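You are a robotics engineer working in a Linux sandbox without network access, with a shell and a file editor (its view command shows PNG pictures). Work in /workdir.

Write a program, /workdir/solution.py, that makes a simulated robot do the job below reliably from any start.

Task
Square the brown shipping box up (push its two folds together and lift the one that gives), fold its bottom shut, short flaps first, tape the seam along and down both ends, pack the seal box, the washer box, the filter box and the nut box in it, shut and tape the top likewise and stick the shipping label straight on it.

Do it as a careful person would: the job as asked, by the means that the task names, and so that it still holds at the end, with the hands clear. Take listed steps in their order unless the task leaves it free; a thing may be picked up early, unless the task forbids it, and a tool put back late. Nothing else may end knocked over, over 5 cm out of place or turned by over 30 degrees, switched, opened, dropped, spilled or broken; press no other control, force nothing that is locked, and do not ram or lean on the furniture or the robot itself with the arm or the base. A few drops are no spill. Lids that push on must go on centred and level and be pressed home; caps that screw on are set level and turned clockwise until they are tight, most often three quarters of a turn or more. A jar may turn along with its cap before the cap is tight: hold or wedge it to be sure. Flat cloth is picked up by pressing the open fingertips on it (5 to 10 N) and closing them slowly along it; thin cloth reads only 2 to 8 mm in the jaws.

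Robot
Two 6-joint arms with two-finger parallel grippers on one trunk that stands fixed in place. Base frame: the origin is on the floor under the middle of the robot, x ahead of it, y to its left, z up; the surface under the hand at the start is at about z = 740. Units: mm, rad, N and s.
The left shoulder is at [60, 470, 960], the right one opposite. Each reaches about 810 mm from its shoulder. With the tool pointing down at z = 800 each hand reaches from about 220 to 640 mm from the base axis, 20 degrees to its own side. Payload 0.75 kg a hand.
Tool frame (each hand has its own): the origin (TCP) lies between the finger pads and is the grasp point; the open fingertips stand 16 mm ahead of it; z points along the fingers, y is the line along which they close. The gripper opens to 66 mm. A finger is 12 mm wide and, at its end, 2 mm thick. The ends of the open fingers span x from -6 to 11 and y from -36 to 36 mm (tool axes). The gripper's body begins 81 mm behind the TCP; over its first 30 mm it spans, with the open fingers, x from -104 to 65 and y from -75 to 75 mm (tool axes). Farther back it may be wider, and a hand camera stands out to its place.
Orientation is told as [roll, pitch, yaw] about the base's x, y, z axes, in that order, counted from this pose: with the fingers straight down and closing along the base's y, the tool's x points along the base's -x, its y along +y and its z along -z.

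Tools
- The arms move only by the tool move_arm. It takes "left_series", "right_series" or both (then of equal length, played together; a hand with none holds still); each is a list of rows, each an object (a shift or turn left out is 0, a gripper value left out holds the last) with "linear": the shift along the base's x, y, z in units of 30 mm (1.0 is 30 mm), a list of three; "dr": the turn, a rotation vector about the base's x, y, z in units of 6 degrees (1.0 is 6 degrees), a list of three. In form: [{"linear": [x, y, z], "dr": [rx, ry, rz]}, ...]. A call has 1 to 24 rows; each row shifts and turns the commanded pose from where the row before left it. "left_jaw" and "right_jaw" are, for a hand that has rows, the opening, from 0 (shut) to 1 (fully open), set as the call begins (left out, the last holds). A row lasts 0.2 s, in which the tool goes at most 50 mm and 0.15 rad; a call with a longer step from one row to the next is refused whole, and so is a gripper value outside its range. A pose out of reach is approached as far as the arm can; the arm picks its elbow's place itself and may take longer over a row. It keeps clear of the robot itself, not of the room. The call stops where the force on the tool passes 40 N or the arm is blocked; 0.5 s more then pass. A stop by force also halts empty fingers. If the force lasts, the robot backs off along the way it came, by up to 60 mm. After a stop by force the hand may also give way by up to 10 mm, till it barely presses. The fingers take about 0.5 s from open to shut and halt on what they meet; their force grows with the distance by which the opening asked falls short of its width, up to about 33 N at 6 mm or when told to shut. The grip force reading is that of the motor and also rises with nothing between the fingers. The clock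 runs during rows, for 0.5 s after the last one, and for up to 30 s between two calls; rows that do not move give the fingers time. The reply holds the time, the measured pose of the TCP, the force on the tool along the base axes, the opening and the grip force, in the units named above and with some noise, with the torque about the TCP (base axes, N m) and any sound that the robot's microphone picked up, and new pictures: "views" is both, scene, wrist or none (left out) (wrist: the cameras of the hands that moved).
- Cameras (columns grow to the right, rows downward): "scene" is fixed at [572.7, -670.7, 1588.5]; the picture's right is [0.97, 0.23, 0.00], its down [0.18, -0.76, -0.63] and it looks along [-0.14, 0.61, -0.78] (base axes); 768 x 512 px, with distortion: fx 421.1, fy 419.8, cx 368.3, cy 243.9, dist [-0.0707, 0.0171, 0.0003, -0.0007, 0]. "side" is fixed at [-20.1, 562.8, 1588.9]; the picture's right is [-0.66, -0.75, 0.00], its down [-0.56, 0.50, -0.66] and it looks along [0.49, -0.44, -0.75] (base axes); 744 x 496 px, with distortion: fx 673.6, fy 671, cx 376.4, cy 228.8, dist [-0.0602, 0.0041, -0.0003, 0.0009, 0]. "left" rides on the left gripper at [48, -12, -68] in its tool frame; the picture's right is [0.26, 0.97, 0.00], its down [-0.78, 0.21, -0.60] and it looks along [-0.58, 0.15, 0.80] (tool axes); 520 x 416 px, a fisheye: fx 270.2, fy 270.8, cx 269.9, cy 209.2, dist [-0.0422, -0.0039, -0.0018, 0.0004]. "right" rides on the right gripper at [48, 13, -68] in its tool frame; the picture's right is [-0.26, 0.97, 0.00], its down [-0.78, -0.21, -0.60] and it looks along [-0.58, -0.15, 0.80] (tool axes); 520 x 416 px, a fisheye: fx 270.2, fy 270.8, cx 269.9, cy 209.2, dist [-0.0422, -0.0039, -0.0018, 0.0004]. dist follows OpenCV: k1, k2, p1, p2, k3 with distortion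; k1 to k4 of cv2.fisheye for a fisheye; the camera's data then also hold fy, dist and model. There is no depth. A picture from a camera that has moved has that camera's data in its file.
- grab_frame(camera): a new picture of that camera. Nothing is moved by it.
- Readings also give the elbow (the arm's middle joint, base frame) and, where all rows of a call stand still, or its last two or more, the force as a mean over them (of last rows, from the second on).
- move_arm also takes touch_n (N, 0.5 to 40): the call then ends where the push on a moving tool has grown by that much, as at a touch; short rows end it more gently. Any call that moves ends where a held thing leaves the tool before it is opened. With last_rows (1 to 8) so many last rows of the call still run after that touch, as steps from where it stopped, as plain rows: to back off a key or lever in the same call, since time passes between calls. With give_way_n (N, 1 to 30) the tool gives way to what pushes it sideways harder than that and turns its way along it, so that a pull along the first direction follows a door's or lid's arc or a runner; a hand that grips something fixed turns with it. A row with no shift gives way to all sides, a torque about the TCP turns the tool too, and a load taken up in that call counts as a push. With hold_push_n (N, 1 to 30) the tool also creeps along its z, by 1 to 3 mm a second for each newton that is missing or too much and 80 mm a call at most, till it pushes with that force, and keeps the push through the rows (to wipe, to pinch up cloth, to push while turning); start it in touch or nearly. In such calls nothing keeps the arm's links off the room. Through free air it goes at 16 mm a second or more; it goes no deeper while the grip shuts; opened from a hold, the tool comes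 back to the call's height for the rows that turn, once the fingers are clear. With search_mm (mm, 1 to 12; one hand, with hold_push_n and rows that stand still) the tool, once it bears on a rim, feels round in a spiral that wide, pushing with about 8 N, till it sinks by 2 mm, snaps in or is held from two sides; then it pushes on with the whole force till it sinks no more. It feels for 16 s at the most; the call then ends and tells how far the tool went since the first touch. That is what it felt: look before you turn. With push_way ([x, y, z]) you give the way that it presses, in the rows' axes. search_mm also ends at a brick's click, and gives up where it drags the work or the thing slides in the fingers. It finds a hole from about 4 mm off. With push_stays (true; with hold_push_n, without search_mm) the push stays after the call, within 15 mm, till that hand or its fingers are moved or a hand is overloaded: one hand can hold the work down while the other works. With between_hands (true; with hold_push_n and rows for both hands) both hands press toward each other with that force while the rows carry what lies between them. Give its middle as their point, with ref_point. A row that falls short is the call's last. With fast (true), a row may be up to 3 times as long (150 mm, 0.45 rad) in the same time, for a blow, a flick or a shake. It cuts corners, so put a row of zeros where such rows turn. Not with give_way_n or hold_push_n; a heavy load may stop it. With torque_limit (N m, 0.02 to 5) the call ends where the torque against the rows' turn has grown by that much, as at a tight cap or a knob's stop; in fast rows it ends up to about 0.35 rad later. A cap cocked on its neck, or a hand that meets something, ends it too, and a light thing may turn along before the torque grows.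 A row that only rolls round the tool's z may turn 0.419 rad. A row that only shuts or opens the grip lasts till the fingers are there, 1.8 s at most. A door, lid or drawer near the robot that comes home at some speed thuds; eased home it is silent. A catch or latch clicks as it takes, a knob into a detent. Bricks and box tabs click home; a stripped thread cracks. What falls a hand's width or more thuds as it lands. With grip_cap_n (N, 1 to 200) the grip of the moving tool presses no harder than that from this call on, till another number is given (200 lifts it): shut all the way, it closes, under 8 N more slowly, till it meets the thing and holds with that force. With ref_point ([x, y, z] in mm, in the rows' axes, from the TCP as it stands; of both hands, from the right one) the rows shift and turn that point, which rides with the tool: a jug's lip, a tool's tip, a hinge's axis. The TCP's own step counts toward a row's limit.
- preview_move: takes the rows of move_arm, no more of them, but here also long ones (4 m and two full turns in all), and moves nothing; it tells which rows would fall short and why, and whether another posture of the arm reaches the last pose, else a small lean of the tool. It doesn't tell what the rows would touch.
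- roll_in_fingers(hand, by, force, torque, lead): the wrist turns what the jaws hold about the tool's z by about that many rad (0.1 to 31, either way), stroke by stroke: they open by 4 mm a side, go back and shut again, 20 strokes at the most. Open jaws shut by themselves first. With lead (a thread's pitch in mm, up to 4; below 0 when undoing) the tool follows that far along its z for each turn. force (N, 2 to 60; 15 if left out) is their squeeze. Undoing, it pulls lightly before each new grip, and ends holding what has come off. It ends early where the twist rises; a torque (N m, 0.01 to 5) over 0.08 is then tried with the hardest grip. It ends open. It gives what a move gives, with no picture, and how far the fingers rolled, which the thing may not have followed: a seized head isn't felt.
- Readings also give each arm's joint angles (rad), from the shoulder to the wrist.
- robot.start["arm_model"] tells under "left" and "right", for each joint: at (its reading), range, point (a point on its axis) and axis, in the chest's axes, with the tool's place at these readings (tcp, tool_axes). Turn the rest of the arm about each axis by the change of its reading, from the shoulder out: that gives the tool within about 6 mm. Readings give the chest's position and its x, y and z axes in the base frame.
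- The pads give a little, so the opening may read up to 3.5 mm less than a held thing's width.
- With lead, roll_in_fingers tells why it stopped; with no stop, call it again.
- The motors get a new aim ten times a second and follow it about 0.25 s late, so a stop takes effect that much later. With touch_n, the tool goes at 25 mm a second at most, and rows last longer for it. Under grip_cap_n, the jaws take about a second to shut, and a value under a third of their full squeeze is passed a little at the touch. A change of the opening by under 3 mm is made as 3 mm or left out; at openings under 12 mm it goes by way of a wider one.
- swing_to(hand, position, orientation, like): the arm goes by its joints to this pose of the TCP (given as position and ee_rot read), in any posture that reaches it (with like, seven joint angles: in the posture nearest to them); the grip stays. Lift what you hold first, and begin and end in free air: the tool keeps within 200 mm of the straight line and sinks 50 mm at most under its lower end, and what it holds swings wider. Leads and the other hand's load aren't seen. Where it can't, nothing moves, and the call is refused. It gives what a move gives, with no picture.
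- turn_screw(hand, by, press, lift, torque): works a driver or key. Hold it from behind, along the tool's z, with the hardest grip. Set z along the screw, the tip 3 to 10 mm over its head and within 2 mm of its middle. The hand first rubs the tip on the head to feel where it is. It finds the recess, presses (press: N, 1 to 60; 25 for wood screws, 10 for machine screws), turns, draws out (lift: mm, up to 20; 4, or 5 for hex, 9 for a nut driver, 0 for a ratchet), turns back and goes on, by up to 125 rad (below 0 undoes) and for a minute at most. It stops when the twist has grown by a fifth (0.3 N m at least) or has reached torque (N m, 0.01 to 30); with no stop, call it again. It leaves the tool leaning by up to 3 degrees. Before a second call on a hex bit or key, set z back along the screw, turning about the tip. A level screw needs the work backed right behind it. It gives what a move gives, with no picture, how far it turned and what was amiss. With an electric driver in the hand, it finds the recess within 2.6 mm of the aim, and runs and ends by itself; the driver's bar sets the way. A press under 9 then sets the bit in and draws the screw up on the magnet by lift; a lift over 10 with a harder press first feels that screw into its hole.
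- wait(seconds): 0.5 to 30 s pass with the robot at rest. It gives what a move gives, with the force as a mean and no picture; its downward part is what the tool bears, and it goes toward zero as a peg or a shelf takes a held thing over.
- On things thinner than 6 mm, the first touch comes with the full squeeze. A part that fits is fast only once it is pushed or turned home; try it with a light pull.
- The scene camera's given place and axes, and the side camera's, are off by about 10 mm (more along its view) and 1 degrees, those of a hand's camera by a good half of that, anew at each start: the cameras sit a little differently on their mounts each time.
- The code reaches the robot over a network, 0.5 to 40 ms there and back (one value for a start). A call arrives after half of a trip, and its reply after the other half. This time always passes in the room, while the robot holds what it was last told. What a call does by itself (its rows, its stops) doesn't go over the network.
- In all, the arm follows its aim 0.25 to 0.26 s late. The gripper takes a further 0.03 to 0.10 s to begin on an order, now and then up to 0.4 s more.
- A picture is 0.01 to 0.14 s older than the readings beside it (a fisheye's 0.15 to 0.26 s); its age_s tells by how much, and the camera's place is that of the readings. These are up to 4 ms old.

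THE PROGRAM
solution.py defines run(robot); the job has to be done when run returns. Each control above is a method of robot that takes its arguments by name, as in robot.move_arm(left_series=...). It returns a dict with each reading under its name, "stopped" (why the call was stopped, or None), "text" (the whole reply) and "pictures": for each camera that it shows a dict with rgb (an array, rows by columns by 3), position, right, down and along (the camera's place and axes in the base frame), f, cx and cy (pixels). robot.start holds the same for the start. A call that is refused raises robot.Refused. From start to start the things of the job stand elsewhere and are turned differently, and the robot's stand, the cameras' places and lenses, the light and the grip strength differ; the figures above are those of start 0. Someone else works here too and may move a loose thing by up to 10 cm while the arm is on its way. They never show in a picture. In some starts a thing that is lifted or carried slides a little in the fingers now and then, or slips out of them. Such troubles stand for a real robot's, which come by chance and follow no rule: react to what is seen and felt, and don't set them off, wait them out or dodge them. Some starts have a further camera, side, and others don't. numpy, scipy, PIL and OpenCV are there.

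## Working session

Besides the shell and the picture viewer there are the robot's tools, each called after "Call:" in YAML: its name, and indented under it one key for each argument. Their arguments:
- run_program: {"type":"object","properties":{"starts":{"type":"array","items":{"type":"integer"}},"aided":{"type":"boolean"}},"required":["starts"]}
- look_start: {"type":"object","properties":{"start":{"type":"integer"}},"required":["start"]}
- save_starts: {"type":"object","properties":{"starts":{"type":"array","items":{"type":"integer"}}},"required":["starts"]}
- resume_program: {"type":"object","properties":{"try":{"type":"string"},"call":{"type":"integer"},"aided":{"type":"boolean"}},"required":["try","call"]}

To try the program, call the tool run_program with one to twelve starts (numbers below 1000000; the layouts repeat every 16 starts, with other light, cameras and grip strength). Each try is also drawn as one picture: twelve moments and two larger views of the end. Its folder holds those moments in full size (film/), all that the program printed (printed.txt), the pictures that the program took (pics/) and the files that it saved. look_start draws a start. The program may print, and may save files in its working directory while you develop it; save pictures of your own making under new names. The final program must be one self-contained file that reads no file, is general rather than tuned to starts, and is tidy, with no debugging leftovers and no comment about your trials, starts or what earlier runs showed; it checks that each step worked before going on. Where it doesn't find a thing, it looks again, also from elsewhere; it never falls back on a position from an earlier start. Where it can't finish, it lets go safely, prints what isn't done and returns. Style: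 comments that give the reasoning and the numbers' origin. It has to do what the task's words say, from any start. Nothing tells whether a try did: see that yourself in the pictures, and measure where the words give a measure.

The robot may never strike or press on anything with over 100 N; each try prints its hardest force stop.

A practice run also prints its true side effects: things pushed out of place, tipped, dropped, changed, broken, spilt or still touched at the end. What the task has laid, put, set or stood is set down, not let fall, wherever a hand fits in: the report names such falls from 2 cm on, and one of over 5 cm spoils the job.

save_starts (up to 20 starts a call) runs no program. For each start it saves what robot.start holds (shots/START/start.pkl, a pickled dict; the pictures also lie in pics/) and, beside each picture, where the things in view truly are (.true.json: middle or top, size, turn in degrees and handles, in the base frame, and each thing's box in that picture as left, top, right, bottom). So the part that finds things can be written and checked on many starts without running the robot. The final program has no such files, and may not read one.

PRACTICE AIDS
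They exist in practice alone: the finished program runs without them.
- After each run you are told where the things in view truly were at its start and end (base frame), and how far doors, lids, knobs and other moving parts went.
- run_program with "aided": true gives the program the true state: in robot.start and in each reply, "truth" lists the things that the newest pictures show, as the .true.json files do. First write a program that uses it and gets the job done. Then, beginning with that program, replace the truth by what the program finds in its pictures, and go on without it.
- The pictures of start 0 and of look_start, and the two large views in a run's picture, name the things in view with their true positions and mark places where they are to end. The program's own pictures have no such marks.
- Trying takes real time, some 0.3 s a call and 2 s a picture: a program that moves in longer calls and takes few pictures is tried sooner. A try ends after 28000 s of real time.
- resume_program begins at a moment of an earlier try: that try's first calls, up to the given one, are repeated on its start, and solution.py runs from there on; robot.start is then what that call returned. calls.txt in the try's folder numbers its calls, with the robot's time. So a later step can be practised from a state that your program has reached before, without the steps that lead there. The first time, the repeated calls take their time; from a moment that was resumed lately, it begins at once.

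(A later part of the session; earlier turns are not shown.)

```bash
cd /workdir && cat src/shapes.py src/motion.py src/boxwork.py src/seeing.py
```

```text
from vision import *

# ---- The things' shapes ----

# The table's height is that of the robot's description.
TABLE = 740.0
# The box is 220 x 150 mm inside: half sizes inside and over the walls, flap length and board thickness.
INNER_L, INNER_W, HALF_L, HALF_W, HALF_H, FLAP, BOARD = 110.0, 75.0, 113.5, 78.5, 52.75, 76.0, 3.5
# Half lengths of walls and flaps, and half heights to the creases: the two ends first, then the two sides.
WALL_HALF, FLAP_HALF, CREASE = vec(75, 75, 110, 110), vec(72.35, 72.35, 107.35, 107.35), vec(47, 47, 51, 51)


def turns(axis, degrees):
    return Rotation.from_rotvec(np.radians(degrees)[:, None] * axis).as_matrix()


def box_slabs(corner, up, down):
    """Walls and flaps (left, right, near, far) about the box's middle, for corner angles and flap angles."""
    n = len(corner)
    c, s, o = np.cos(np.radians(corner)), np.sin(np.radians(corner)), np.zeros(n)
    across, end, x, y = np.column_stack([-c, s, o]), np.column_stack([s, c, o]), np.tile(X, (n, 1)), np.tile(Y, (n, 1))
    out, along = np.stack([-end, end, -y, y], 1), np.stack([across, across, x, x], 1)
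    middle = np.stack([-INNER_L * x, INNER_L * x, -INNER_W * across, INNER_W * across], 1) + BOARD / 2 * out
    p, R = [middle], [np.stack([along, out, np.broadcast_to(Z, out.shape)], -1)]
    for way, angles in ((Z, up), (-Z, down)):
        c, s = np.cos(np.radians(angles))[..., None], np.sin(np.radians(angles))[..., None]
        p.append(middle + CREASE[:, None] * way + FLAP / 2 * (c * way - s * out))
        R.append(np.stack([along, c * out + s * way, c * way - s * out], -1))
    flaps = [(h, BOARD / 2, FLAP / 2) for h in FLAP_HALF]
    return Slabs(np.hstack(p), np.concatenate(R, 1), [(h, BOARD / 2, k) for h, k in zip(WALL_HALF, CREASE)] + 2 * flaps)


# The axes of the box as it lies on a long wall, with one open end towards the robot.
LYING = np.column_stack([Y, Z, X])


def lying_box(v):
    """Values: x, y and z of the table under the middle of the wall that lies on it, yaw, corner angle."""
    n = len(v)
    body = box_slabs(v[:, 4], np.zeros((n, 4)), np.zeros((n, 4)))
    body.p = body.p - body.p[:, 2:3] + BOARD / 2 * Y
    return body.moved(v[:, :3], turns(Z, v[:, 3]) @ LYING)


def placed(body, pose, v):
    """The first six values shift and turn a body along and about the axes of `pose` (mm, degrees)."""
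    return body.moved(pose @ v[:, :3], pose.R @ from_rotvec(np.radians(v[:, 3:6])))


def adjusted(pose, v):
    return pose @ Pose(v[:3], from_rotvec(np.radians(v[3:6])))


def standing_box(top, under):
    """Values: shift and turn of the top, corner angle, the four upper flaps' angles."""
    def shape(v):
        body = box_slabs(v[:, 6], v[:, 7:], np.full((len(v), 4), under))
        body.p = body.p - HALF_H * Z
        return placed(body, top, v)
    return shape


def rigid(parts, pose):
    """A thing made of (middle, turn about z, half sizes) cuboids."""
    middles, yaws, halves = (np.array(column, float) for column in zip(*parts))
    return lambda v: placed(Slabs(middles[None], turns(Z, yaws)[None], halves), pose, v)


# The gun's axes: origin in the roller's middle, x away from the handle, y towards the roll, z along the axles.
# The handle is one cuboid; eight more, turned against each other, make up the round roll.
GUN = [((-228, 33.5, 0), 0, (60, 10.5, 16.5))] + [((-104.5, 60, 0), 22.5 * k, (53, 10.5, 24)) for k in range(8)]
# The tape between the roll and the roller.
TAPE_RUN = ((-33, 34, 0), -62, (38, 0.5, 24))


def finger_edges(width):
    """The open fingers' outline as their own camera sees it: the end, the pad's far edge and the back's near edge."""
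    lines = []
    for s in (-1, 1):
        y = s * width / 2
        lines += [((-0.6, y, 16), (6.8, y, 16), Z), ((-2.3, y + s * 0.2, 14), (-17.3, y + s * 4.0, -29), -X),
                  ((8.2, y + s * 3.0, 14), (15.1, y + s * 16.5, -19), s * Y)]
    edges = strokes(lines, 1.5)
    return lambda v: Wire(np.zeros((len(v), 3)), np.tile(np.eye(3), (len(v), 1, 1)), *edges)
from contextlib import suppress
from shapes import *

# ---- Moving the arms ----

HANDS = ('left', 'right')
# How far each joint trails its command through friction (rad).
PLAY = vec(0.004, 0.010, 0.010, 0.003, 0.004, 0.003)
# The joints' stiffness (N m/rad), from how far each gives under a known load.
STIFFNESS = vec(80, 175, 220, 35, 150, 10)
# The middle of the fingertips, which stand 16 mm ahead of the TCP.
TIP = vec(2, 0, 16)
# Where each hand's camera is meant to sit, from the robot's description.
MOUNT = {hand: Pose([47.6, -12.5 * s, -68.5], Rotation.from_matrix(np.column_stack(
    [[0.255 * s, 0.967, 0], [-0.776, 0.205 * s, -0.596], [-0.577, 0.151 * s, 0.803]])).as_matrix())
    for hand, s in SIDE.items()}


def capped(v, limit):
    return v * min(1.0, limit / (np.linalg.norm(v) + 1e-9))


def tip_pose(point, R, local=(3, 0, 16)):
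    return Pose(np.asarray(point, float) - R @ vec(*local), R)


def nudged(hand, pose, q, change):
    """The pose after a small change of the joint angles q."""
    shift = jacobian(hand, q) @ change
    return Pose(pose.p + 1000 * shift[:3], from_rotvec(shift[3:]) @ pose.R)


class Snag(Exception):
    """A move that was stopped by a force or a lost grip, or that did not have its effect. Each one is reported,
    also where the step is then done again."""

    def __init__(self, why):
        super().__init__(why)
        print('Snag: %s.' % why)


class Rig:
    """The robot, commanded by poses. move_arm takes steps, so `aim` keeps where each hand is meant to be; `anchor`
    sets it to where the hand is, whereby the next move also makes up for the arm's sag."""

    def __init__(self, robot):
        self.robot = robot
        self.reply = robot.start
        self.offsets = {h: np.zeros(6) for h in HANDS}
        self.mount = dict(MOUNT)
        self.slack = (10.0, 3.0)
        self.cast = {h: np.zeros(2) for h in HANDS}
        self.aim = {h: self.pose(h) for h in HANDS}
        self.lead = {h: np.zeros(6) for h in HANDS}
        self.views = []

    def pose(self, hand):
        R = Rotation.from_euler('xyz', self.reply[hand + '_ee_rot']).as_matrix() @ TOOL_DOWN
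        return nudged(hand, Pose(self.reply[hand + '_position'], R), self.joints(hand), self.offsets[hand])

    def width(self, hand):
        return self.reply[hand + '_gripper_width']

    def heard(self, sound):
        return any(line.startswith('heard') and sound in line for line in self.reply['text'].splitlines())

    def joints(self, hand):
        return np.delete(self.reply[hand + '_joint angles'], 2)

    def solve(self, hand, pose):
        return joints_for(hand, pose, np.sign(self.joints(hand)[4]))[0]

    def loaded(self, hand, pose, *loads):
        """What to command for the soft arm to stand at `pose` while it exerts (force, point of the tool) pairs."""
        q = self.solve(hand, pose)
        at, axes, points = forward(hand, q)
        torque = sum(np.cross(axes, at @ point - points) @ force / 1000 for force, point in loads)
        bent = forward(hand, q + torque / STIFFNESS)[0]
        return Pose(pose.p + bent.p - at.p, bent.R)

    def anchor(self, *hands):
        for hand in hands:
            self.aim[hand] = self.pose(hand)

    def _rows(self, hand, path):
        def command(pose, q, lead):
            return nudged(hand, pose, q, PLAY * lead - self.offsets[hand])

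        q, lead = self.solve(hand, self.aim[hand]), self.lead[hand]
        at, rows = command(self.aim[hand], q, lead), []
        for pose in path:
            q_next = self.solve(hand, pose)
            lead, q = np.clip(lead + wrap(q_next - q) / 0.003, -1, 1), q_next
            to = command(pose, q, lead)
            step, spin = to.p - at.p, rotvec(to.R @ at.R.T)
            # A row may go 50 mm and 0.15 rad, and is given in units of 30 mm and 6 degrees.
            step *= min(1, 49.5 / (np.linalg.norm(step) + 1e-9))
            spin *= min(1, 0.149 / (np.linalg.norm(spin) + 1e-9))
            rows.append({'linear': (step / 30).tolist(), 'dr': (np.degrees(spin) / 6).tolist()})
            at = Pose(at.p + step, from_rotvec(spin) @ at.R)
        self.aim[hand], self.lead[hand] = path[-1], lead
        return rows

    def play(self, paths, jaws=None, **options):
        """Runs lists of poses, one a row, in calls of 24 rows at most."""
        count = max(len(p) for p in paths.values())
        paths = {h: list(p) + [p[-1]] * (count - len(p)) for h, p in paths.items()}
        for first in range(0, count, 24):
            args = dict(options)
            for hand, path in paths.items():
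                args[hand + '_series'] = self._rows(hand, path[first:first + 24])
                if jaws and hand in jaws:
                    args[hand + '_jaw'] = float(np.clip(jaws[hand] / 66, 0, 1))
            self.reply = self.robot.move_arm(**args)
            if self.reply['stopped']:
                # A stop also ends whatever press the other hand was keeping up.
                self.lead = {h: np.zeros(6) for h in HANDS}
                self.anchor(*HANDS)
                raise Snag(self.reply['stopped'])
            short = [h for h in paths if any(key.startswith(h + ' hand') and 'reach' in key for key in self.reply)]
            self.anchor(*short)

    def move(self, left=None, right=None, step=30.0, jaws=None, rest=0, **options):
        """Straight moves through the given poses (one or a list a hand), both hands in step."""
        ways = {h: ([w] if isinstance(w, Pose) else list(w)) for h, w in zip(HANDS, (left, right)) if w is not None}
        for h in (jaws or {}):
            ways.setdefault(h, [self.aim[h]])
        paths = {h: [] for h in ways}
        at = {h: self.aim[h] for h in ways}
        for k in range(max(len(w) for w in ways.values())):
            to = {h: w[min(k, len(w) - 1)] for h, w in ways.items()}
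            n = max(max(np.linalg.norm(to[h].p - at[h].p) / step,
                        np.linalg.norm(rotvec(to[h].R @ at[h].R.T)) / min(0.12, step / 150)) for h in ways)
            n = max(1, int(np.ceil(n - 1e-6)))
            for h in ways:
                paths[h] += [at[h].towards(to[h], (i + 1) / n) for i in range(n)]
            at = to
        for h in ways:
            paths[h] += [at[h]] * rest
        self.play(paths, jaws, **options)

    def travel(self, left=None, right=None, jaws=None, **options):
        """A move through free air with the joints turning evenly, which keeps the wrists from stretching straight."""
        ways = {h: ([w] if isinstance(w, Pose) else list(w)) for h, w in zip(HANDS, (left, right)) if w is not None}
        paths = {}
        for hand, way in ways.items():
            q = [self.solve(hand, pose) for pose in [self.aim[hand]] + way]
            path = []
            for a, b in zip(q, q[1:]):
                fine = [forward(hand, a + (b - a) * s)[0] for s in np.linspace(0, 1, 9)]
                need = max(max(np.linalg.norm(v.p - u.p) / 42, np.linalg.norm(rotvec(v.R @ u.R.T)) / 0.13)
                           for u, v in zip(fine, fine[1:]))
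                n = max(1, int(np.ceil(max(8 * need, np.abs(b - a).max() / 0.2))))
                path += [forward(hand, a + (b - a) * (i + 1) / n)[0] for i in range(n)]
            paths[hand] = path
        self.play(paths, jaws, **options)

    def rise(self, height, *hands):
        """Straight up, for those of the hands whose fingertips are lower."""
        low = {h: self.aim[h].shifted((height - self.aim[h].p[2]) * Z) for h in hands if self.aim[h].p[2] < height - 5}
        if low:
            with suppress(Snag):
                self.move(**low)

    def reach(self, left=None, right=None, within=2.5, **options):
        """A move through free air, made good from the readings until the hands stand where they should."""
        goals = {h: (w if isinstance(w, Pose) else w[-1]) for h, w in zip(HANDS, (left, right)) if w is not None}
        self.move(left, right, **options)
        for _ in range(3):
            self.anchor(*goals)
            off = {h: g for h, g in goals.items() if np.linalg.norm(self.pose(h).p - g.p) > within
                   or np.linalg.norm(rotvec(self.pose(h).R @ g.R.T)) > within / 100}
            if not off:
                break
            self.move(**off, step=10)
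        self.anchor(*goals)
        if any(np.linalg.norm(self.pose(h).p - g.p) > 15 for h, g in goals.items()):
            raise Snag('a hand does not get to its place')

    def wait(self, seconds):
        self.reply = self.robot.wait(seconds=seconds)

    def look(self, *hands):
        """Pictures from the hands' cameras. These are up to 0.26 s old, so the arms first rest for longer than that."""
        self.wait(0.5)
        views = [View(self.robot.grab_frame(camera=h)['pictures'][h], self.slack, self.cast[h]) for h in hands]
        for hand, view in zip(hands, views):
            view.pose = self.pose(hand) @ self.mount[hand]
        self.views = views
        return views

    def compliance(self, hand, pose, point=TIP):
        """How far (mm) a point of the tool gives for each newton on it."""
        at, axes, points = forward(hand, self.solve(hand, pose))
        J = np.cross(axes, at @ point - points).T
        return J @ (J / STIFFNESS).T / 1000

    def push(self, paths, forces, limit=18.0, gain=0.6, step=8.0, every=2):
        """Leads the fingertips along paths against a load. The expected forces are fed forward, and what the
        tips still lag behind is turned into more force, up to `limit` newtons."""
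        trim = {h: np.zeros(3) for h in paths}
        count = len(next(iter(paths.values())))
        for first in range(0, count, every):
            ways = {}
            for h in paths:
                ways[h] = []
                for pose, force in list(zip(paths[h], forces[h]))[first:first + every]:
                    ways[h].append(self.loaded(h, pose, (capped(force + trim[h], limit), TIP)))
            self.move(**ways, step=step)
            for h in paths:
                k = min(first + every, count) - 1
                lag = paths[h][k] @ TIP - self.pose(h) @ TIP
                # Joint friction takes up about 3 mm, which is no sign of a missing force.
                more = np.linalg.solve(self.compliance(h, paths[h][k]) + np.eye(3), lag)
                trim[h] = capped(forces[h][k] + trim[h] + gain * more, limit) - forces[h][k]
from motion import *


class Trouble(Exception):
    """A step that cannot be finished."""


def hand_axes(azimuth, dip, roll=0.0):
    """Fingers along a heading; without roll they close level."""
    return tool_axes(heading(azimuth, dip), heading(azimuth + 90)) @ turn(Z, roll)


def azimuth_of(direction):
    return np.degrees(np.arctan2(direction[1], direction[0]))


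def level(point, yaw):
    return Pose(point, turn(Z, yaw))


def touching(point, normal, R, width=0.0):
    """Tool pose whose fingertips, `width` apart, just touch the plane through `point` with this outward normal."""
    # A fingertip is 12 mm wide and 2 mm thick.
    reach = 6 * abs(R[:, 0] @ normal) + (2 + width / 2) * abs(R[:, 1] @ normal)
    return tip_pose(point + normal * reach, R, (2, 0, 16))


def apart(a, b):
    """Distance (mm) and angle (degrees) between two poses."""
    return np.linalg.norm(a.p - b.p), np.degrees(np.linalg.norm(rotvec(a.R @ b.R.T)))


def first_in_reach(hand, poses):
    """The first pose that leaves the arm 10 mm of reach and its joints 2 degrees, or else the last one."""
    for pose in poses:
        q, spare = joints_for(hand, pose)
        if spare > 10 and np.all(np.abs(q - (JOINT_HIGH + JOINT_LOW) / 2) < (JOINT_HIGH - JOINT_LOW) / 2 - 0.035):
            break
    return pose


def park(rig, *hands):
    """Out of the other hand's way, higher than anything on the table."""
    for _ in range(3):
        with suppress(Snag):
            return rig.travel(**{h: Pose([320, 400 * SIDE[h], 1100], hand_axes(-20 * SIDE[h], 75)) for h in hands})


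def withdraw(rig, height):
    """After a snag: lets go of what the fingers may hold, and takes both hands straight up."""
    rig.anchor(*HANDS)
    for _ in range(3):
        with suppress(Snag):
            rig.move(jaws={h: max(rig.width(h) + 8, 20) for h in HANDS}, rest=2, grip_cap_n=200)
            rig.move(**{h: rig.aim[h] @ Pose(-15 * Z) for h in HANDS}, step=10)
            rig.rise(height, *HANDS)
            return
from scipy.optimize import least_squares
from boxwork import *


# ---- Finding the things ----

def within_reach(hand, pose, spare=20.0):
    """The pose, drawn in towards the shoulder until the arm has so much reach to spare."""
    short = max(0, spare - joints_for(hand, pose)[1])
    return pose.shifted(short * unit(SHOULDER[hand] - pose @ vec(0, 0, -HAND)))


def vantage(hand, target, distance, azimuth, dip, roll=0.0):
    """The hand placed so that its camera has the target in the upper half of the picture, clear of the fingers."""
    R = hand_axes(azimuth, dip, roll)
    ray = R @ MOUNT[hand].R @ unit([0, -0.22, 1])
    return within_reach(hand, Pose(np.asarray(target, float) - distance * ray - R @ MOUNT[hand].p, R))


OPEN = {'left': 66, 'right': 66}
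# Azimuth, dip and roll of the looks at the flat box that tell most about the joints' zero points.
CALIBRATION_LOOKS = {'left': ((-60, 55, -90), (-80, 55, 0), (-100, 65, 0), (-20, 55, 90)),
                     'right': ((20, 55, -90), (100, 65, 0), (80, 55, 45), (80, 55, 135))}
# The corner angle of the box as it lies flat.
FLAT = 2.0
# Logarithms of red and of blue over green of brown board; what a camera shows beyond that is its colour cast.
CARDBOARD = vec(0.2, -0.36)


def lying_frame(values):
    return Pose(values[:3], turn(Z, values[3]))


def flat_middle(values):
    return lying_frame(values) @ vec(0, -INNER_W, 8)


def look_at(rig, hands, target, distance, dip, swing):
    with suppress(Snag):
        rig.travel(**{h: vantage(h, target, distance, azimuth_of(target - SHOULDER[h]) - SIDE[h] * swing, min(dip, 88))
                      for h in hands}, jaws={h: 66 for h in hands})
    return rig.look(*hands)


def sight(rig, hands, target, examine, what, distance=370, dip=72):
    """Looks at the target from up to four places, until `examine` finds the thing in the pictures."""
    for swing, farther, steeper in ((18, 0, 0), (-8, 70, 8), (30, -20, -8), (5, 140, 14)):
        views = look_at(rig, hands, target, distance + farther, dip + steeper, swing)
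        fit = examine(views)
        rig.seen(what, views, fit)
        if fit.quality > 0.7:
            return fit
    raise Trouble(what + ' was not found')


def find_flat_box(rig):
    """Searches all of the table between the two arms."""
    def examine(views):
        paints = [view.cardboard() for view in views]
        start = likeliest(views, paints, lying_box, vec(450, 75, TABLE, 0, FLAT), vec(180, 260, 0, 45, 0))
        return Fit(views, paints, lying_box, start, [50, 50, 0, 20, 0], reaches=(30, 20, 12, 6, 4, 3))

    return sight(rig, HANDS, vec(440, 0, TABLE), examine, 'the flat box', 420).x


def fit_lying_box(views, guess):
    guesses = [np.r_[guess[:4], corner] for corner in (guess[4], 88, 48, FLAT, 68, 25, 130, 110)]
    paints = [view.cardboard() for view in views]
    return locate(views, paints, lying_box, guesses, [30, 30, 0, 10, 15], [130, 130, 0, 35, 0])


def see_lying_box(rig, guess, hands=HANDS):
    return sight(rig, hands, flat_middle(guess), lambda views: fit_lying_box(views, guess), 'the lying box', 400).x


def find_table_edge(rig):
    """The x at which the table's green begins in front of the robot, with the hands over the table."""
    x, y = np.meshgrid(np.arange(120, 420, 3.0), np.arange(-220, 220, 10.0))
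    points = np.stack([x, y, np.full_like(x, TABLE)], -1)
    green = np.max([sample(view.table(), view.project(points)) for view in rig.look(*HANDS)], 0)
    begins = cv2.blur(green, (5, 1)) > 0.6
    if begins.any(1).sum() < 8:
        raise Trouble('the table was not found')
    return np.percentile(x[0, begins.argmax(1)][begins.any(1)], 30)


GUN_MIDDLE = vec(-140, 50, 0)


def fit_gun(views, guess):
    """The gun lying on its mat: the fit, and the pose of its roller."""
    for view in views:
        # The mat is as dark as the fingers, but here they hide little.
        view.known = np.ones_like(view.known)
    middle, parts = guess @ Pose(GUN_MIDDLE), [(p - GUN_MIDDLE, yaw, half) for p, yaw, half in GUN]
    fit = locate(views, [view.warm() for view in views], rigid(parts, middle), [np.zeros(6)], [30, 30, 1, 0, 0, 10],
                 [170, 200, 0, 0, 0, 50], enough=0.75)
    return fit, adjusted(middle, fit.x) @ Pose(-GUN_MIDDLE)


def see_gun(rig, guess, distance):
    fit = sight(rig, ['right'], guess @ GUN_MIDDLE, lambda views: fit_gun(views, guess)[0], 'the tape gun', distance, 78)
    return adjusted(guess @ Pose(GUN_MIDDLE), fit.x) @ Pose(-GUN_MIDDLE)


def calibrate(rig, flat):
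    """The joints' zero points are off by a degree or two and the cameras by millimetres. The fingertips show how each
    camera sits, and the flat box, seen from eight sides, shows the joints' errors. Returns the box, or None if the
    looks disagree because it was moved meanwhile."""
    looks, pictures, tints = [], {h: [] for h in HANDS}, {h: [] for h in HANDS}
    for k in range(4):
        rig.travel(**{h: vantage(h, flat_middle(flat), 330, *CALIBRATION_LOOKS[h][k]) for h in HANDS}, jaws=OPEN)
        for hand, view in zip(HANDS, rig.look(*HANDS)):
            view.slack *= 3
            fit = Fit([view], [view.cardboard()], lying_box, flat, np.zeros(5), reaches=(30, 20, 12, 6, 4, 3))
            pictures[hand].append(view)
            if fit.quality > 0.7:
                looks.append((hand, rig.pose(hand), rig.joints(hand), fit.poses[0], np.linalg.cholesky(fit.information).T))
                uv = view.project(flat_middle(flat) + 60 * CORNERS[None] * [1, 2, 0], fit.poses[0])
                tints[hand].append([np.median(sample(tint, uv)) for tint in (view.red, view.blue)])
    if min(sum(look[0] == h for look in looks) for h in HANDS) < 3:
        return None
    mounts = {}
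    for hand, views in pictures.items():
        # In the mean of the pictures the fingers stay dark and everything behind them is grey.
        view = views[0].showing(np.mean([v.rgb for v in views], 0), (6.0, 0.6))
        view.pose = MOUNT[hand]
        fit = Fit([view], [ramp(view.light, 85, 55)], finger_edges(66), [0], [0], reaches=(30, 20, 12, 6, 3))
        mounts[hand] = fit.poses[0], np.linalg.cholesky(fit.information).T
    # The likely size of each unknown: per arm six zero points and the camera's shift and turn, then the box's place.
    size = np.r_[np.tile(np.r_[np.radians([0.6, 0.4, 0.5, 1.5, 1.5, 2.5]), 5, 5, 5, np.radians([0.6] * 3)], 2), 30, 30, 5]

    def unpack(u):
        p = u * size
        return {'left': p[:12], 'right': p[12:24]}, flat + [p[24], p[25], 0, p[26], 0]

    def misfit(u):
        arms, box = unpack(u)
        back, rows = lying_frame(flat) @ lying_frame(box).inv(), []
        for hand, pose, q, seen, weight in looks:
            eye = back @ nudged(hand, pose, q, arms[hand][:6]) @ corrected(mounts[hand][0], arms[hand][6:])
            rows.append(weight @ np.r_[eye.p - seen.p, rotvec(eye.R @ seen.R.T)])
        return np.concatenate(rows + [mounts[h][1] @ arms[h][6:] for h in HANDS] + [u])

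    result = least_squares(misfit, np.zeros(27), loss='soft_l1', f_scale=2)
    arms, box = unpack(result.x)
    rig.note('calibration n %d chi %.2f' % (len(looks), np.sqrt(np.mean(result.fun ** 2))), *[np.degrees(arms[h][:6]) for h in HANDS])
    if np.sqrt(np.mean(result.fun ** 2)) > 2:
        return None
    for hand in HANDS:
        rig.offsets[hand] = rig.offsets[hand] + arms[hand][:6]
        rig.mount[hand] = corrected(mounts[hand][0], arms[hand][6:])
        rig.cast[hand] = np.median(tints[hand], 0) - CARDBOARD
    rig.slack = (1.5, 0.3)
    rig.anchor(*HANDS)
    return box


class Box:
    """The standing box: pose of its top's middle (x towards the right arm's end), corner angle, and the angles by
    which the flaps above (left, right, near, far) and below are folded inward."""

    def __init__(self, top, corner, flaps, under):
        self.top, self.corner, self.flaps, self.under = top, corner, np.array(flaps, float), under
        self.left, self.right, self.near, self.far = self.flaps


def fit_box(views, box, states):
    paints, shape = [view.cardboard() for view in views], standing_box(box.top, box.under)
    guesses = [np.r_[np.zeros(6), box.corner, flaps] for flaps in states + (box.flaps,)]
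    return locate(views, paints, shape, guesses, [20, 20, 1.5, 1, 1, 8, 4] + [25] * 4, [120, 120, 0, 0, 0, 35, 0] + [0] * 4)


def see_box(job, *states, hands=HANDS):
    """Measures the standing box. Its flaps stand as they did before, or about as in one of the states."""
    rig, box = job.rig, job.box
    rig.rise(box.top.p[2] + 115, *hands)
    x = sight(rig, hands, box.top.p, lambda views: fit_box(views, box, states), 'the box').x
    top = adjusted(box.top, x)
    job.box = Box(level(top.p, azimuth_of(top.R[:, 0])), x[6], x[7:], box.under)
    rig.note('   top', job.box.top.p, azimuth_of(top.R[:, 0]))
    return job.box
```

```bash
cd /workdir && cat src/closing.py src/goods.py src/packing.py src/main.py
```

```text
from squaring import *

# ---- Folding the flaps ----

# The hinges' middles in the axes of the top. The short flaps are creased 4 mm lower, to lie under the long ones.
LONG_HINGE, SHORT_HINGE = vec(0, 76.75, -1.75), vec(111.75, 0, -5.75)
# The long flaps are worked a little off the middle, towards the left arm, which has less reach to spare.
ALONG = -20.0


def hinge_of(out):
    return (out + Z) * (SHORT_HINGE if out[0] else LONG_HINGE)


def flap_axes(out, angle):
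    """Direction from hinge to edge, and outer normal, of a flap folded inward by `angle` (axes of the top)."""
    a = np.radians(angle)
    return np.cos(a) * Z - np.sin(a) * out, np.cos(a) * out + np.sin(a) * Z


def short_pose(hand, angle):
    """Shut fingertips on the outer face of the short flap on that hand's side. Both hands lean 15 degrees towards the
    right shoulder, which lifts the bulky end of the camera mount over the upright long flaps and spares the right arm's
    reach; the tips go 24 mm the other way, so that the grippers' racks pass between the long flaps."""
    if hand == 'left':
        R = turn(X, 15) @ hand_axes(0, np.interp(angle, [90, 150], [66, 82]), -90)
    else:
        R = turn(X, np.interp(angle, [20, 60], [25, 15])) @ hand_axes(180, np.interp(angle, [90, 150], [82, 86]), 90)
    out = -SIDE[hand] * X
    up, normal = flap_axes(out, angle)
    radius = np.interp(angle, [0, 50], [58, 46])
    return touching(hinge_of(out) + radius * up + BOARD / 2 * normal + 24 * Y, normal, R)


def long_pose(hand, angle):
    """Shut fingertips on the outer face of the long flap on that hand's side."""
    out = SIDE[hand] * Y
    R = hand_axes(5, 61) if hand == 'left' else hand_axes(95, 56)
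    up, normal = flap_axes(out, angle)
    radius = np.interp(angle, [30, 90], [62, 48])
    return touching(hinge_of(out) + ALONG * X + radius * up + BOARD / 2 * normal, normal, R)


def pinch_pose(hand, angle):
    """The hand astride the long flap on its side."""
    dip = np.interp(angle, [-25, -10], [55, 68]) if hand == 'left' else 85
    upright = Pose([ALONG - 3, SIDE[hand] * 76.75, 50], hand_axes(0, dip))
    return upright.turned(turn(X, SIDE[hand] * angle), hinge_of(SIDE[hand] * Y))


def back_stop(gap):
    """The right fingertips before the near wall, just under its top, where the wall is stiff."""
    return touching(vec(ALONG, -HALF_W - gap, -16), -Y, hand_axes(90, 57))


def crease_force(angle, rest, full):
    """A crease is elastic over the first 45 degrees and then yields at about the same moment."""
    return full * np.clip((angle - rest) / 35, 0, 1)


def above(top, pose):
    """The pose lifted until the fingertips clear the upright flaps."""
    return pose.shifted(max(0, top.p[2] + 115 - pose.p[2]) * Z)


def fold_short_flaps(job):
    """A crease keeps two thirds of a fold that is held for some seconds, so 152 degrees leave the flaps level."""
    rig, top, rests = job.rig, job.box.top, {'left': job.box.left, 'right': job.box.right}
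    start = {h: top @ short_pose(h, rests[h] - 16) for h in HANDS}
    rig.travel(**{h: above(top, p) for h, p in start.items()}, jaws={h: 0 for h in HANDS})
    rig.reach(**{h: p.shifted(35 * Z) for h, p in start.items()})
    rig.reach(**start, step=12)
    angles = {h: np.r_[np.linspace(rests[h] - 4, 152, 14), 152, 152] for h in HANDS}
    paths = {h: [top @ short_pose(h, a) for a in angles[h]] for h in HANDS}
    forces = {h: [-top.R @ flap_axes(-SIDE[h] * X, a)[1] * crease_force(a, rests[h], 7) for a in angles[h]] for h in HANDS}
    rig.push(paths, forces, limit=15)
    rig.note('deep')
    rig.wait(6)
    rig.move(**{h: [top @ short_pose(h, 120), top @ short_pose(h, 90), above(top, top @ short_pose(h, 90))]
                for h in HANDS}, step=15)


def pinch_flap(rig, hand, top, angle):
    pose = top @ pinch_pose(hand, angle)
    clear = pose.shifted(55 * top.R @ flap_axes(SIDE[hand] * Y, angle)[0])
    rig.travel(**{hand: above(top, clear)}, jaws={hand: 44})
    rig.reach(**{hand: clear})
    rig.reach(**{hand: pose}, step=15)
    rig.move(jaws={hand: 0}, rest=3, grip_cap_n=200)
    if rig.width(hand) < 1:
        raise Snag('the flap is not between the fingers')


def leave_flap(rig, hand, top, angle):
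    rig.move(jaws={hand: 40}, rest=2)
    rig.anchor(hand)
    clear = rig.aim[hand].shifted(55 * top.R @ flap_axes(SIDE[hand] * Y, angle)[0])
    rig.move(**{hand: [clear, above(top, clear)]}, step=20)


def off_spot(box, spot, distance, angle):
    return any(np.greater(apart(box.top, level([*spot, box.top.p[2]], SPOT_YAW)), (distance, angle)))


def drag_box(job, spot):
    """By the far flap, or by the near one if the box stands out of the left hand's reach."""
    rig, box = job.rig, job.box
    goal = level([*spot, box.top.p[2]], SPOT_YAW)
    near = joints_for('left', (box.top @ pinch_pose('left', box.far)).shifted(55 * Z))[1] > 0
    hand, other, angle = ('left', 'right', box.far) if near else ('right', 'left', box.near)
    park(rig, other)
    pinch_flap(rig, hand, box.top, angle)
    rig.reach(**{hand: goal @ pinch_pose(hand, angle)}, step=10)
    leave_flap(rig, hand, goal, angle)
    box.top = goal


def drag_to_spot(job):
    drag_box(job, job.spot)


def fold_near_flap(job):
    """The left hand holds the far flap. It gives by a centimetre, and the box with it, so the right hand follows."""
    rig, top, rest = job.rig, job.box.top, job.box.near
    pinch_flap(rig, 'left', top, job.box.far)
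    hold, across = rig.pose('left'), top.R[:, 1]
    start = top @ long_pose('right', rest - 14)
    beside = start.shifted(-across * np.interp(rest, [-30, 0], [30, 5]))
    rig.travel(right=above(top, beside), jaws={'right': 0})
    rig.reach(right=[beside, start], step=20)
    angle, shift = rest - 8, 0.0
    for _ in range(16):
        to = min(90, angle + 15)
        force = -top.R @ flap_axes(-Y, to)[1] * crease_force(to, rest, 9)
        rig.move(right=rig.loaded('right', (top @ long_pose('right', to)).shifted(shift * across), (force, TIP)),
                 left=rig.loaded('left', hold, (-across * (force @ across), np.zeros(3))), step=8)
        shift = (rig.pose('left').p - hold.p) @ across
        _, y, z = top.inv() @ (rig.pose('right') @ TIP) - hinge_of(-Y) - shift * Y
        angle = np.degrees(np.arctan2(y, z) + np.arcsin(min(1, 6 / np.hypot(y, z))))
        if to == 90:
            break
    rig.note('near down')
    rig.wait(2)
    rig.move(right=[(top @ long_pose('right', a)).shifted(shift * across) for a in (70, 45, 20)]
             + [(top @ back_stop(30)).shifted(70 * Z)], left=hold, step=15)
    leave_flap(rig, 'left', top, job.box.far)


def fold_far_flap(job):
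    """The right hand, which is stiff that way, backs the near wall."""
    rig, top, rest = job.rig, job.box.top, job.box.far
    start = top @ long_pose('left', rest - 16)
    beside = start.shifted(top.R[:, 1] * np.interp(rest, [-30, 0], [25, 5]))
    rig.travel(left=above(top, beside), right=above(top, top @ back_stop(25)), jaws={'left': 0, 'right': 60})
    rig.reach(left=[beside, start], right=[(top @ back_stop(25)).shifted(30 * Z), top @ back_stop(15)], step=20)
    rig.move(right=top @ back_stop(-3), step=6)
    angles = np.r_[np.arange(rest - 4, 85, 11), 90, 90, 90]
    rig.push({'left': [top @ long_pose('left', a) for a in angles]},
             {'left': [-top.R @ flap_axes(Y, a)[1] * crease_force(a, rest, 8) for a in angles]}, limit=15, every=1)
    rig.note('far down')
    rig.wait(2)
    rig.move(left=[top @ long_pose('left', a) for a in (75, 55, 35)] + [(top @ long_pose('left', 25)).shifted(40 * Z)], step=15)
    rig.move(right=(top @ back_stop(50)).shifted(70 * Z))


def fold_flaps(job):
    """Short flaps first. The long ones spring back to about 50 degrees, from where one hand can press both down."""
    for _ in range(12):
        box = job.box
        expected = box.flaps.copy()
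        if off_spot(box, job.spot, 14, 5) and max(box.near, box.far) < 20:
            step = drag_to_spot
        elif min(box.left, box.right) < 78 and max(box.near, box.far) < 20:
            step, expected[:2] = fold_short_flaps, 90
        elif box.near < 38:
            step, expected[2] = fold_near_flap, 50
        elif box.far < 38:
            step, expected[3] = fold_far_flap, 50
        else:
            return
        job.rig.note('-- ' + step.__name__, '')
        try:
            step(job)
        except Snag:
            withdraw(job.rig, box.top.p[2] + 115)
        see_box(job, expected)
    raise Trouble('the flaps could not be folded')
from turning import *

# ---- Packing ----

# Length, width and height of the small boxes, and the hue of the coloured half of their faces.
ITEMS = {'seal': (75, 56, 36), 'washer': (80, 50, 40), 'filter': (70, 45, 34), 'nut': (80, 52, 38)}
HUES = {'seal': vec(0.75, -0.9), 'washer': vec(-0.8, 0.7), 'filter': vec(-0.75, -0.45), 'nut': vec(1.2, -0.15)}
# Logarithms of red, green and blue of the top's coloured half, white letters included, over those of its white half.
TINTS = {'seal': vec(0, -0.37, -0.77), 'washer': vec(-0.51, -0.33, -0.09), 'filter': vec(-0.62, -0.26, -0.48),
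         'nut': vec(-0.15, -0.77, -0.8)}
# The top of the board that the small boxes stand on; the label's half sizes, and its height on the feeder.
ORDER_BOARD = TABLE + 6
LABEL_HALF, FEEDER = vec(57, 38, 0.2), TABLE + 81


class Sighting:
    """A thing with a level, oblong top, as one picture shows it: the middle of the top, with x along it."""

    def __init__(self, view, paint, half, score, pose, rise):
        body = rigid([((0, 0, -half[2]), 0, half)], pose)
        fit = Fit([view], [paint], body, np.zeros(6), [8, 8, rise, 0, 0, 8], reaches=(10, 6, 4, 3), spacing=4)
        self.pose = adjusted(pose, fit.x)
        self.found, self.x = fit.found, np.r_[self.pose.p, azimuth_of(self.pose.R[:, 0])]  # dev
        # Print, blur and shaded sides leave about two thirds of the match and of the outline.
        self.quality = min(score / 0.6, fit.quality / 0.7, 1)


def fit_item(view, name, centre, reach, size):
    """The item's top is half white and half coloured. Whatever the light, the two halves keep their ratio."""
    def rate(coloured, plain, around):
        ratio = np.log((coloured[..., :3] + 6) / (plain[..., :3] + 6))
        # Blur and glare make the colour paler, by up to a third.
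        error = ratio - np.clip(ratio @ tint / (tint @ tint), 0.65, 1.1)[..., None] * tint
        alike = np.exp(-error.var(-1) / 0.1 ** 2 - error.mean(-1) ** 2 / 0.35 ** 2)
        return alike * ramp(coloured[..., 4], 0, 0.1) * plain[..., 3] * (1 - around[..., 3])

    own, white, tint, half = view.coloured(HUES[name]), view.white(), TINTS[name], vec(*size) / 2
    parts = lambda u, v: inside(u, v) & (v > 0), lambda u, v: inside(u, v) & (v < 0), lambda u, v: border(u, v) & (v < 0)
    layers = np.dstack([view.image, white, own])
    score, pose = best_match(view, centre, reach, half[:2], layers, parts, rate, range(0, 360, 10))
    return Sighting(view, np.maximum(own, white), half, score, pose, 3)


def fit_label(view, centre, reach, yaws):
    white = view.white()
    score, pose = best_match(view, centre, reach, LABEL_HALF[:2], white, (inside, border), lambda on, off: on * (1 - off), yaws)
    return Sighting(view, white, LABEL_HALF, score, pose, 1)
from goods import *

# The box's floor under its top: the height over the flaps, less two layers of board.
FLOOR = 2 * BOARD - 2 * HALF_H
# Places in the box: x, y, height of the underside over the floor, azimuth and lean. They leave the ends free, where
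# the short flaps have to dip in, and 16 mm for a finger between the seal and filter boxes, across which the nut box lies.
SLOTS = {'seal': (26, -32, 0, -90, -6), 'washer': (0, 41, 0, 0, 15), 'filter': (-41, -32, 2, -90, 6), 'nut': (3, -28, 36, -90, 0)}
# The hand in the axes of an item, whose origin is the middle of its top.
ITEM_GRIP = tip_pose(vec(0, 0, -13), hand_axes(0, 76), TIP)


def slot_pose(name):
    x, y, lift, azimuth, lean = SLOTS[name]
    _, width, height = ITEMS[name]
    flat = level([x, y, FLOOR + lift + height + 2], azimuth)
    lean *= np.sign(flat.R[:, 0] @ (X + Y))
    return flat @ Pose().turned(turn(X, lean), vec(0, -np.sign(lean) * width / 2, -height))


def pick_pose(item):
    """Of the two ways round and a few leans, the grip that is most upright and well within reach."""
    def cost(pose, lean):
        q, spare = joints_for('left', pose.shifted(60 * Z))
        return abs(lean) + 2 * max(0, 15 - spare) + 3 * abs(q[5])

    options = [(item @ Pose(R=turn(Z, way) @ turn(X, lean)) @ ITEM_GRIP, lean)
               for way in (0, 180) for lean in (0, 5, -5, 10, -10, 15, -15)]
    return min(options, key=lambda option: cost(*option))[0]


def over_flaps(pose):
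    """So high that an item in the fingers passes 3 cm over the upright flaps, and drawn in from where the arm would
    have to stretch for that."""
    for _ in range(3):
        pose = within_reach('left', Pose([*pose.p[:2], TABLE + 245], pose.R), 35)
    return pose


def find_item(rig, name):
    """Looks over the order board from several places. What may be the item, but is half hidden by a finger or shows
    poorly, gets a closer look."""
    middle = vec(490, 380, ORDER_BOARD + ITEMS[name][2])
    for x, y, distance, swing in ((0, 0, 380, 18), (-110, 0, 380, -8), (0, -110, 420, 30), (0, 110, 420, 5), (0, 0, 520, 0)):
        target = middle + vec(x, y, 0)
        for far in (distance, 300):
            seen = fit_item(look_at(rig, ['left'], target, far, 86, swing)[0], name, middle, 300, ITEMS[name])
            rig.seen('the %s box' % name, None, seen)
            if seen.quality > 0.7:
                return seen.pose
            target = middle + np.clip(seen.pose.p - middle, [-190, -200, 0], [90, 200, 0])
    raise Trouble('the %s box was not found' % name)


def holds_item(rig, name):
    return abs(rig.width('left') - ITEMS[name][1]) < 7 and rig.reply['left_grip_force'] > 5


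def pick_item(rig, name):
    """Returns the hand's pose at the grip."""
    item = find_item(rig, name)
    rig.travel(left=over_flaps(pick_pose(item)))
    for _ in range(3):
        rig.reach(left=pick_pose(item).shifted(60 * Z))
        seen = fit_item(rig.look('left')[0], name, item.p, 110, ITEMS[name])
        rig.seen('the %s box' % name, None, seen)
        if seen.quality < 0.7:
            break
        moved, item = np.linalg.norm(seen.pose.p - item.p), seen.pose
        if moved < 15:
            grip = pick_pose(item)
            rig.reach(left=grip.shifted(25 * Z), within=1.5)
            rig.reach(left=grip, step=8)
            rig.move(jaws={'left': 0}, rest=4, grip_cap_n=14)
            rig.note('holds', rig.width('left'), rig.reply['left_grip_force'])
            if holds_item(rig, name):
                return grip
            break
    raise Snag('the %s box is not in the fingers' % name)


def leave_item(rig, grip):
    rig.move(jaws={'left': rig.width('left') + 8}, rest=3)
    rig.move(left=[grip @ Pose(-25 * Z), over_flaps(grip @ Pose(-25 * Z))], step=25, grip_cap_n=200)


def set_down(rig, grip):
    rig.move(left=within_reach('left', rig.aim['left'].shifted(50 * Z), 10), step=15)
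    rig.reach(left=over_flaps(rig.aim['left']), within=8)
    rig.travel(left=over_flaps(grip))
    rig.reach(left=grip.shifted(55 * Z), step=20)
    rig.reach(left=grip.shifted(10 * Z), step=8, within=2)
    # The last centimetre is not made good from the readings, which would only press the item on the floor.
    rig.move(left=grip, step=5)
    rig.note('in')
    leave_item(rig, grip)


def move_item(job, name):
    """An item that cannot be got into its place goes back to where it was, so that it is never let fall."""
    rig, top = job.rig, job.box.top
    grip = pick_item(rig, name)
    # The box may have been moved meanwhile. Within 6 mm, the earlier measure by two cameras is the better one.
    box = see_box(job, hands=['right'])
    if off_spot(box, PACKING_SPOT, 40, 10):
        return leave_item(rig, grip)
    try:
        set_down(rig, (box.top if apart(box.top, top)[0] > 6 else top) @ slot_pose(name) @ ITEM_GRIP)
    except Snag:
        if not holds_item(rig, name):
            raise
        set_down(rig, grip)


def in_box(views, top, name):
    """The area (mm2) of the item's colour that shows through the box's opening, at the height of the item's top."""
    x, y = np.meshgrid(np.arange(-105, 106, 2.0), np.arange(-70, 71, 2.0))
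    points = np.stack([x, y, np.full_like(x, slot_pose(name).p[2])], -1)
    # Lit by the light from its own walls, the box's inside comes up to 0.6 of the seal box's orange.
    least, areas = 0.62 if name == 'seal' else 0.4, []
    for view in views:
        eye = top.inv() @ view.pose.p
        rim = points + (eye - points) * points[..., 2:] / (points[..., 2:] - eye[2])
        through = inside(rim[..., 0] / INNER_L, rim[..., 1] / INNER_W)
        areas.append(4 * (sample(view.coloured(HUES[name], least), view.project(top @ points)) * through).sum())
    return max(areas)


def pack_item(job, name):
    rig = job.rig
    for _ in range(4):
        open_wide(job)
        try:
            move_item(job, name)
        except Snag:
            withdraw(rig, TABLE + 245)
        top = see_box(job).top
        rig.travel(left=vantage('left', top @ slot_pose(name).p, 300, -40, 92))
        area = in_box(rig.look(*HANDS), top, name)
        rig.note('area', area)
        rig.packed(top)
        # The coloured half of an item's top has 1600 mm2 or more, of which the walls may hide most.
        if area > 200:
            return
    raise Trouble('the %s box could not be packed' % name)


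def pack(job):
    for name in ITEMS:
        pack_item(job, name)
from labelling import *


# ---- The job ----

class Job:
    """What is known of the things on the table."""

    def __init__(self, rig):
        self.rig = rig
        self.lying = self.box = self.spot = None
        # Where the gun was seen last, where it belongs, and where it was left (None while it is in use).
        self.gun = self.home = self.idle = None


STEPS = (('find the box and the tape gun', survey), ('square the box up', square_box), ('stand it bottom up', stand_up),
         ('fold the bottom shut', fold_flaps), ('tape the bottom', tape_seam), ('turn the box over', turn_over),
         ('pack the four small boxes', pack), ('fold the top shut', fold_flaps), ('tape the top', tape_seam),
         ('stick the label on', stick_label))


def clear_hands(job):
    with suppress(Snag, Trouble, job.rig.robot.Refused):
        if job.home and not job.idle:
            stow_gun(job)
    with suppress(Snag, job.rig.robot.Refused):
        withdraw(job.rig, TABLE + 300)
        park(job.rig, *HANDS)


def run(robot):
    job = Job(Rig(robot))
    for k, (name, step) in enumerate(STEPS):
        try:
            step(job)
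            print('Done after %.0f s: %s.' % (job.rig.reply['t'], name))
        except (Snag, Trouble, robot.Refused) as why:
            print('Stopped: %s. Not done: %s.' % (why, '; '.join(words for words, _ in STEPS[k:])))
            break
    clear_hands(job)
```

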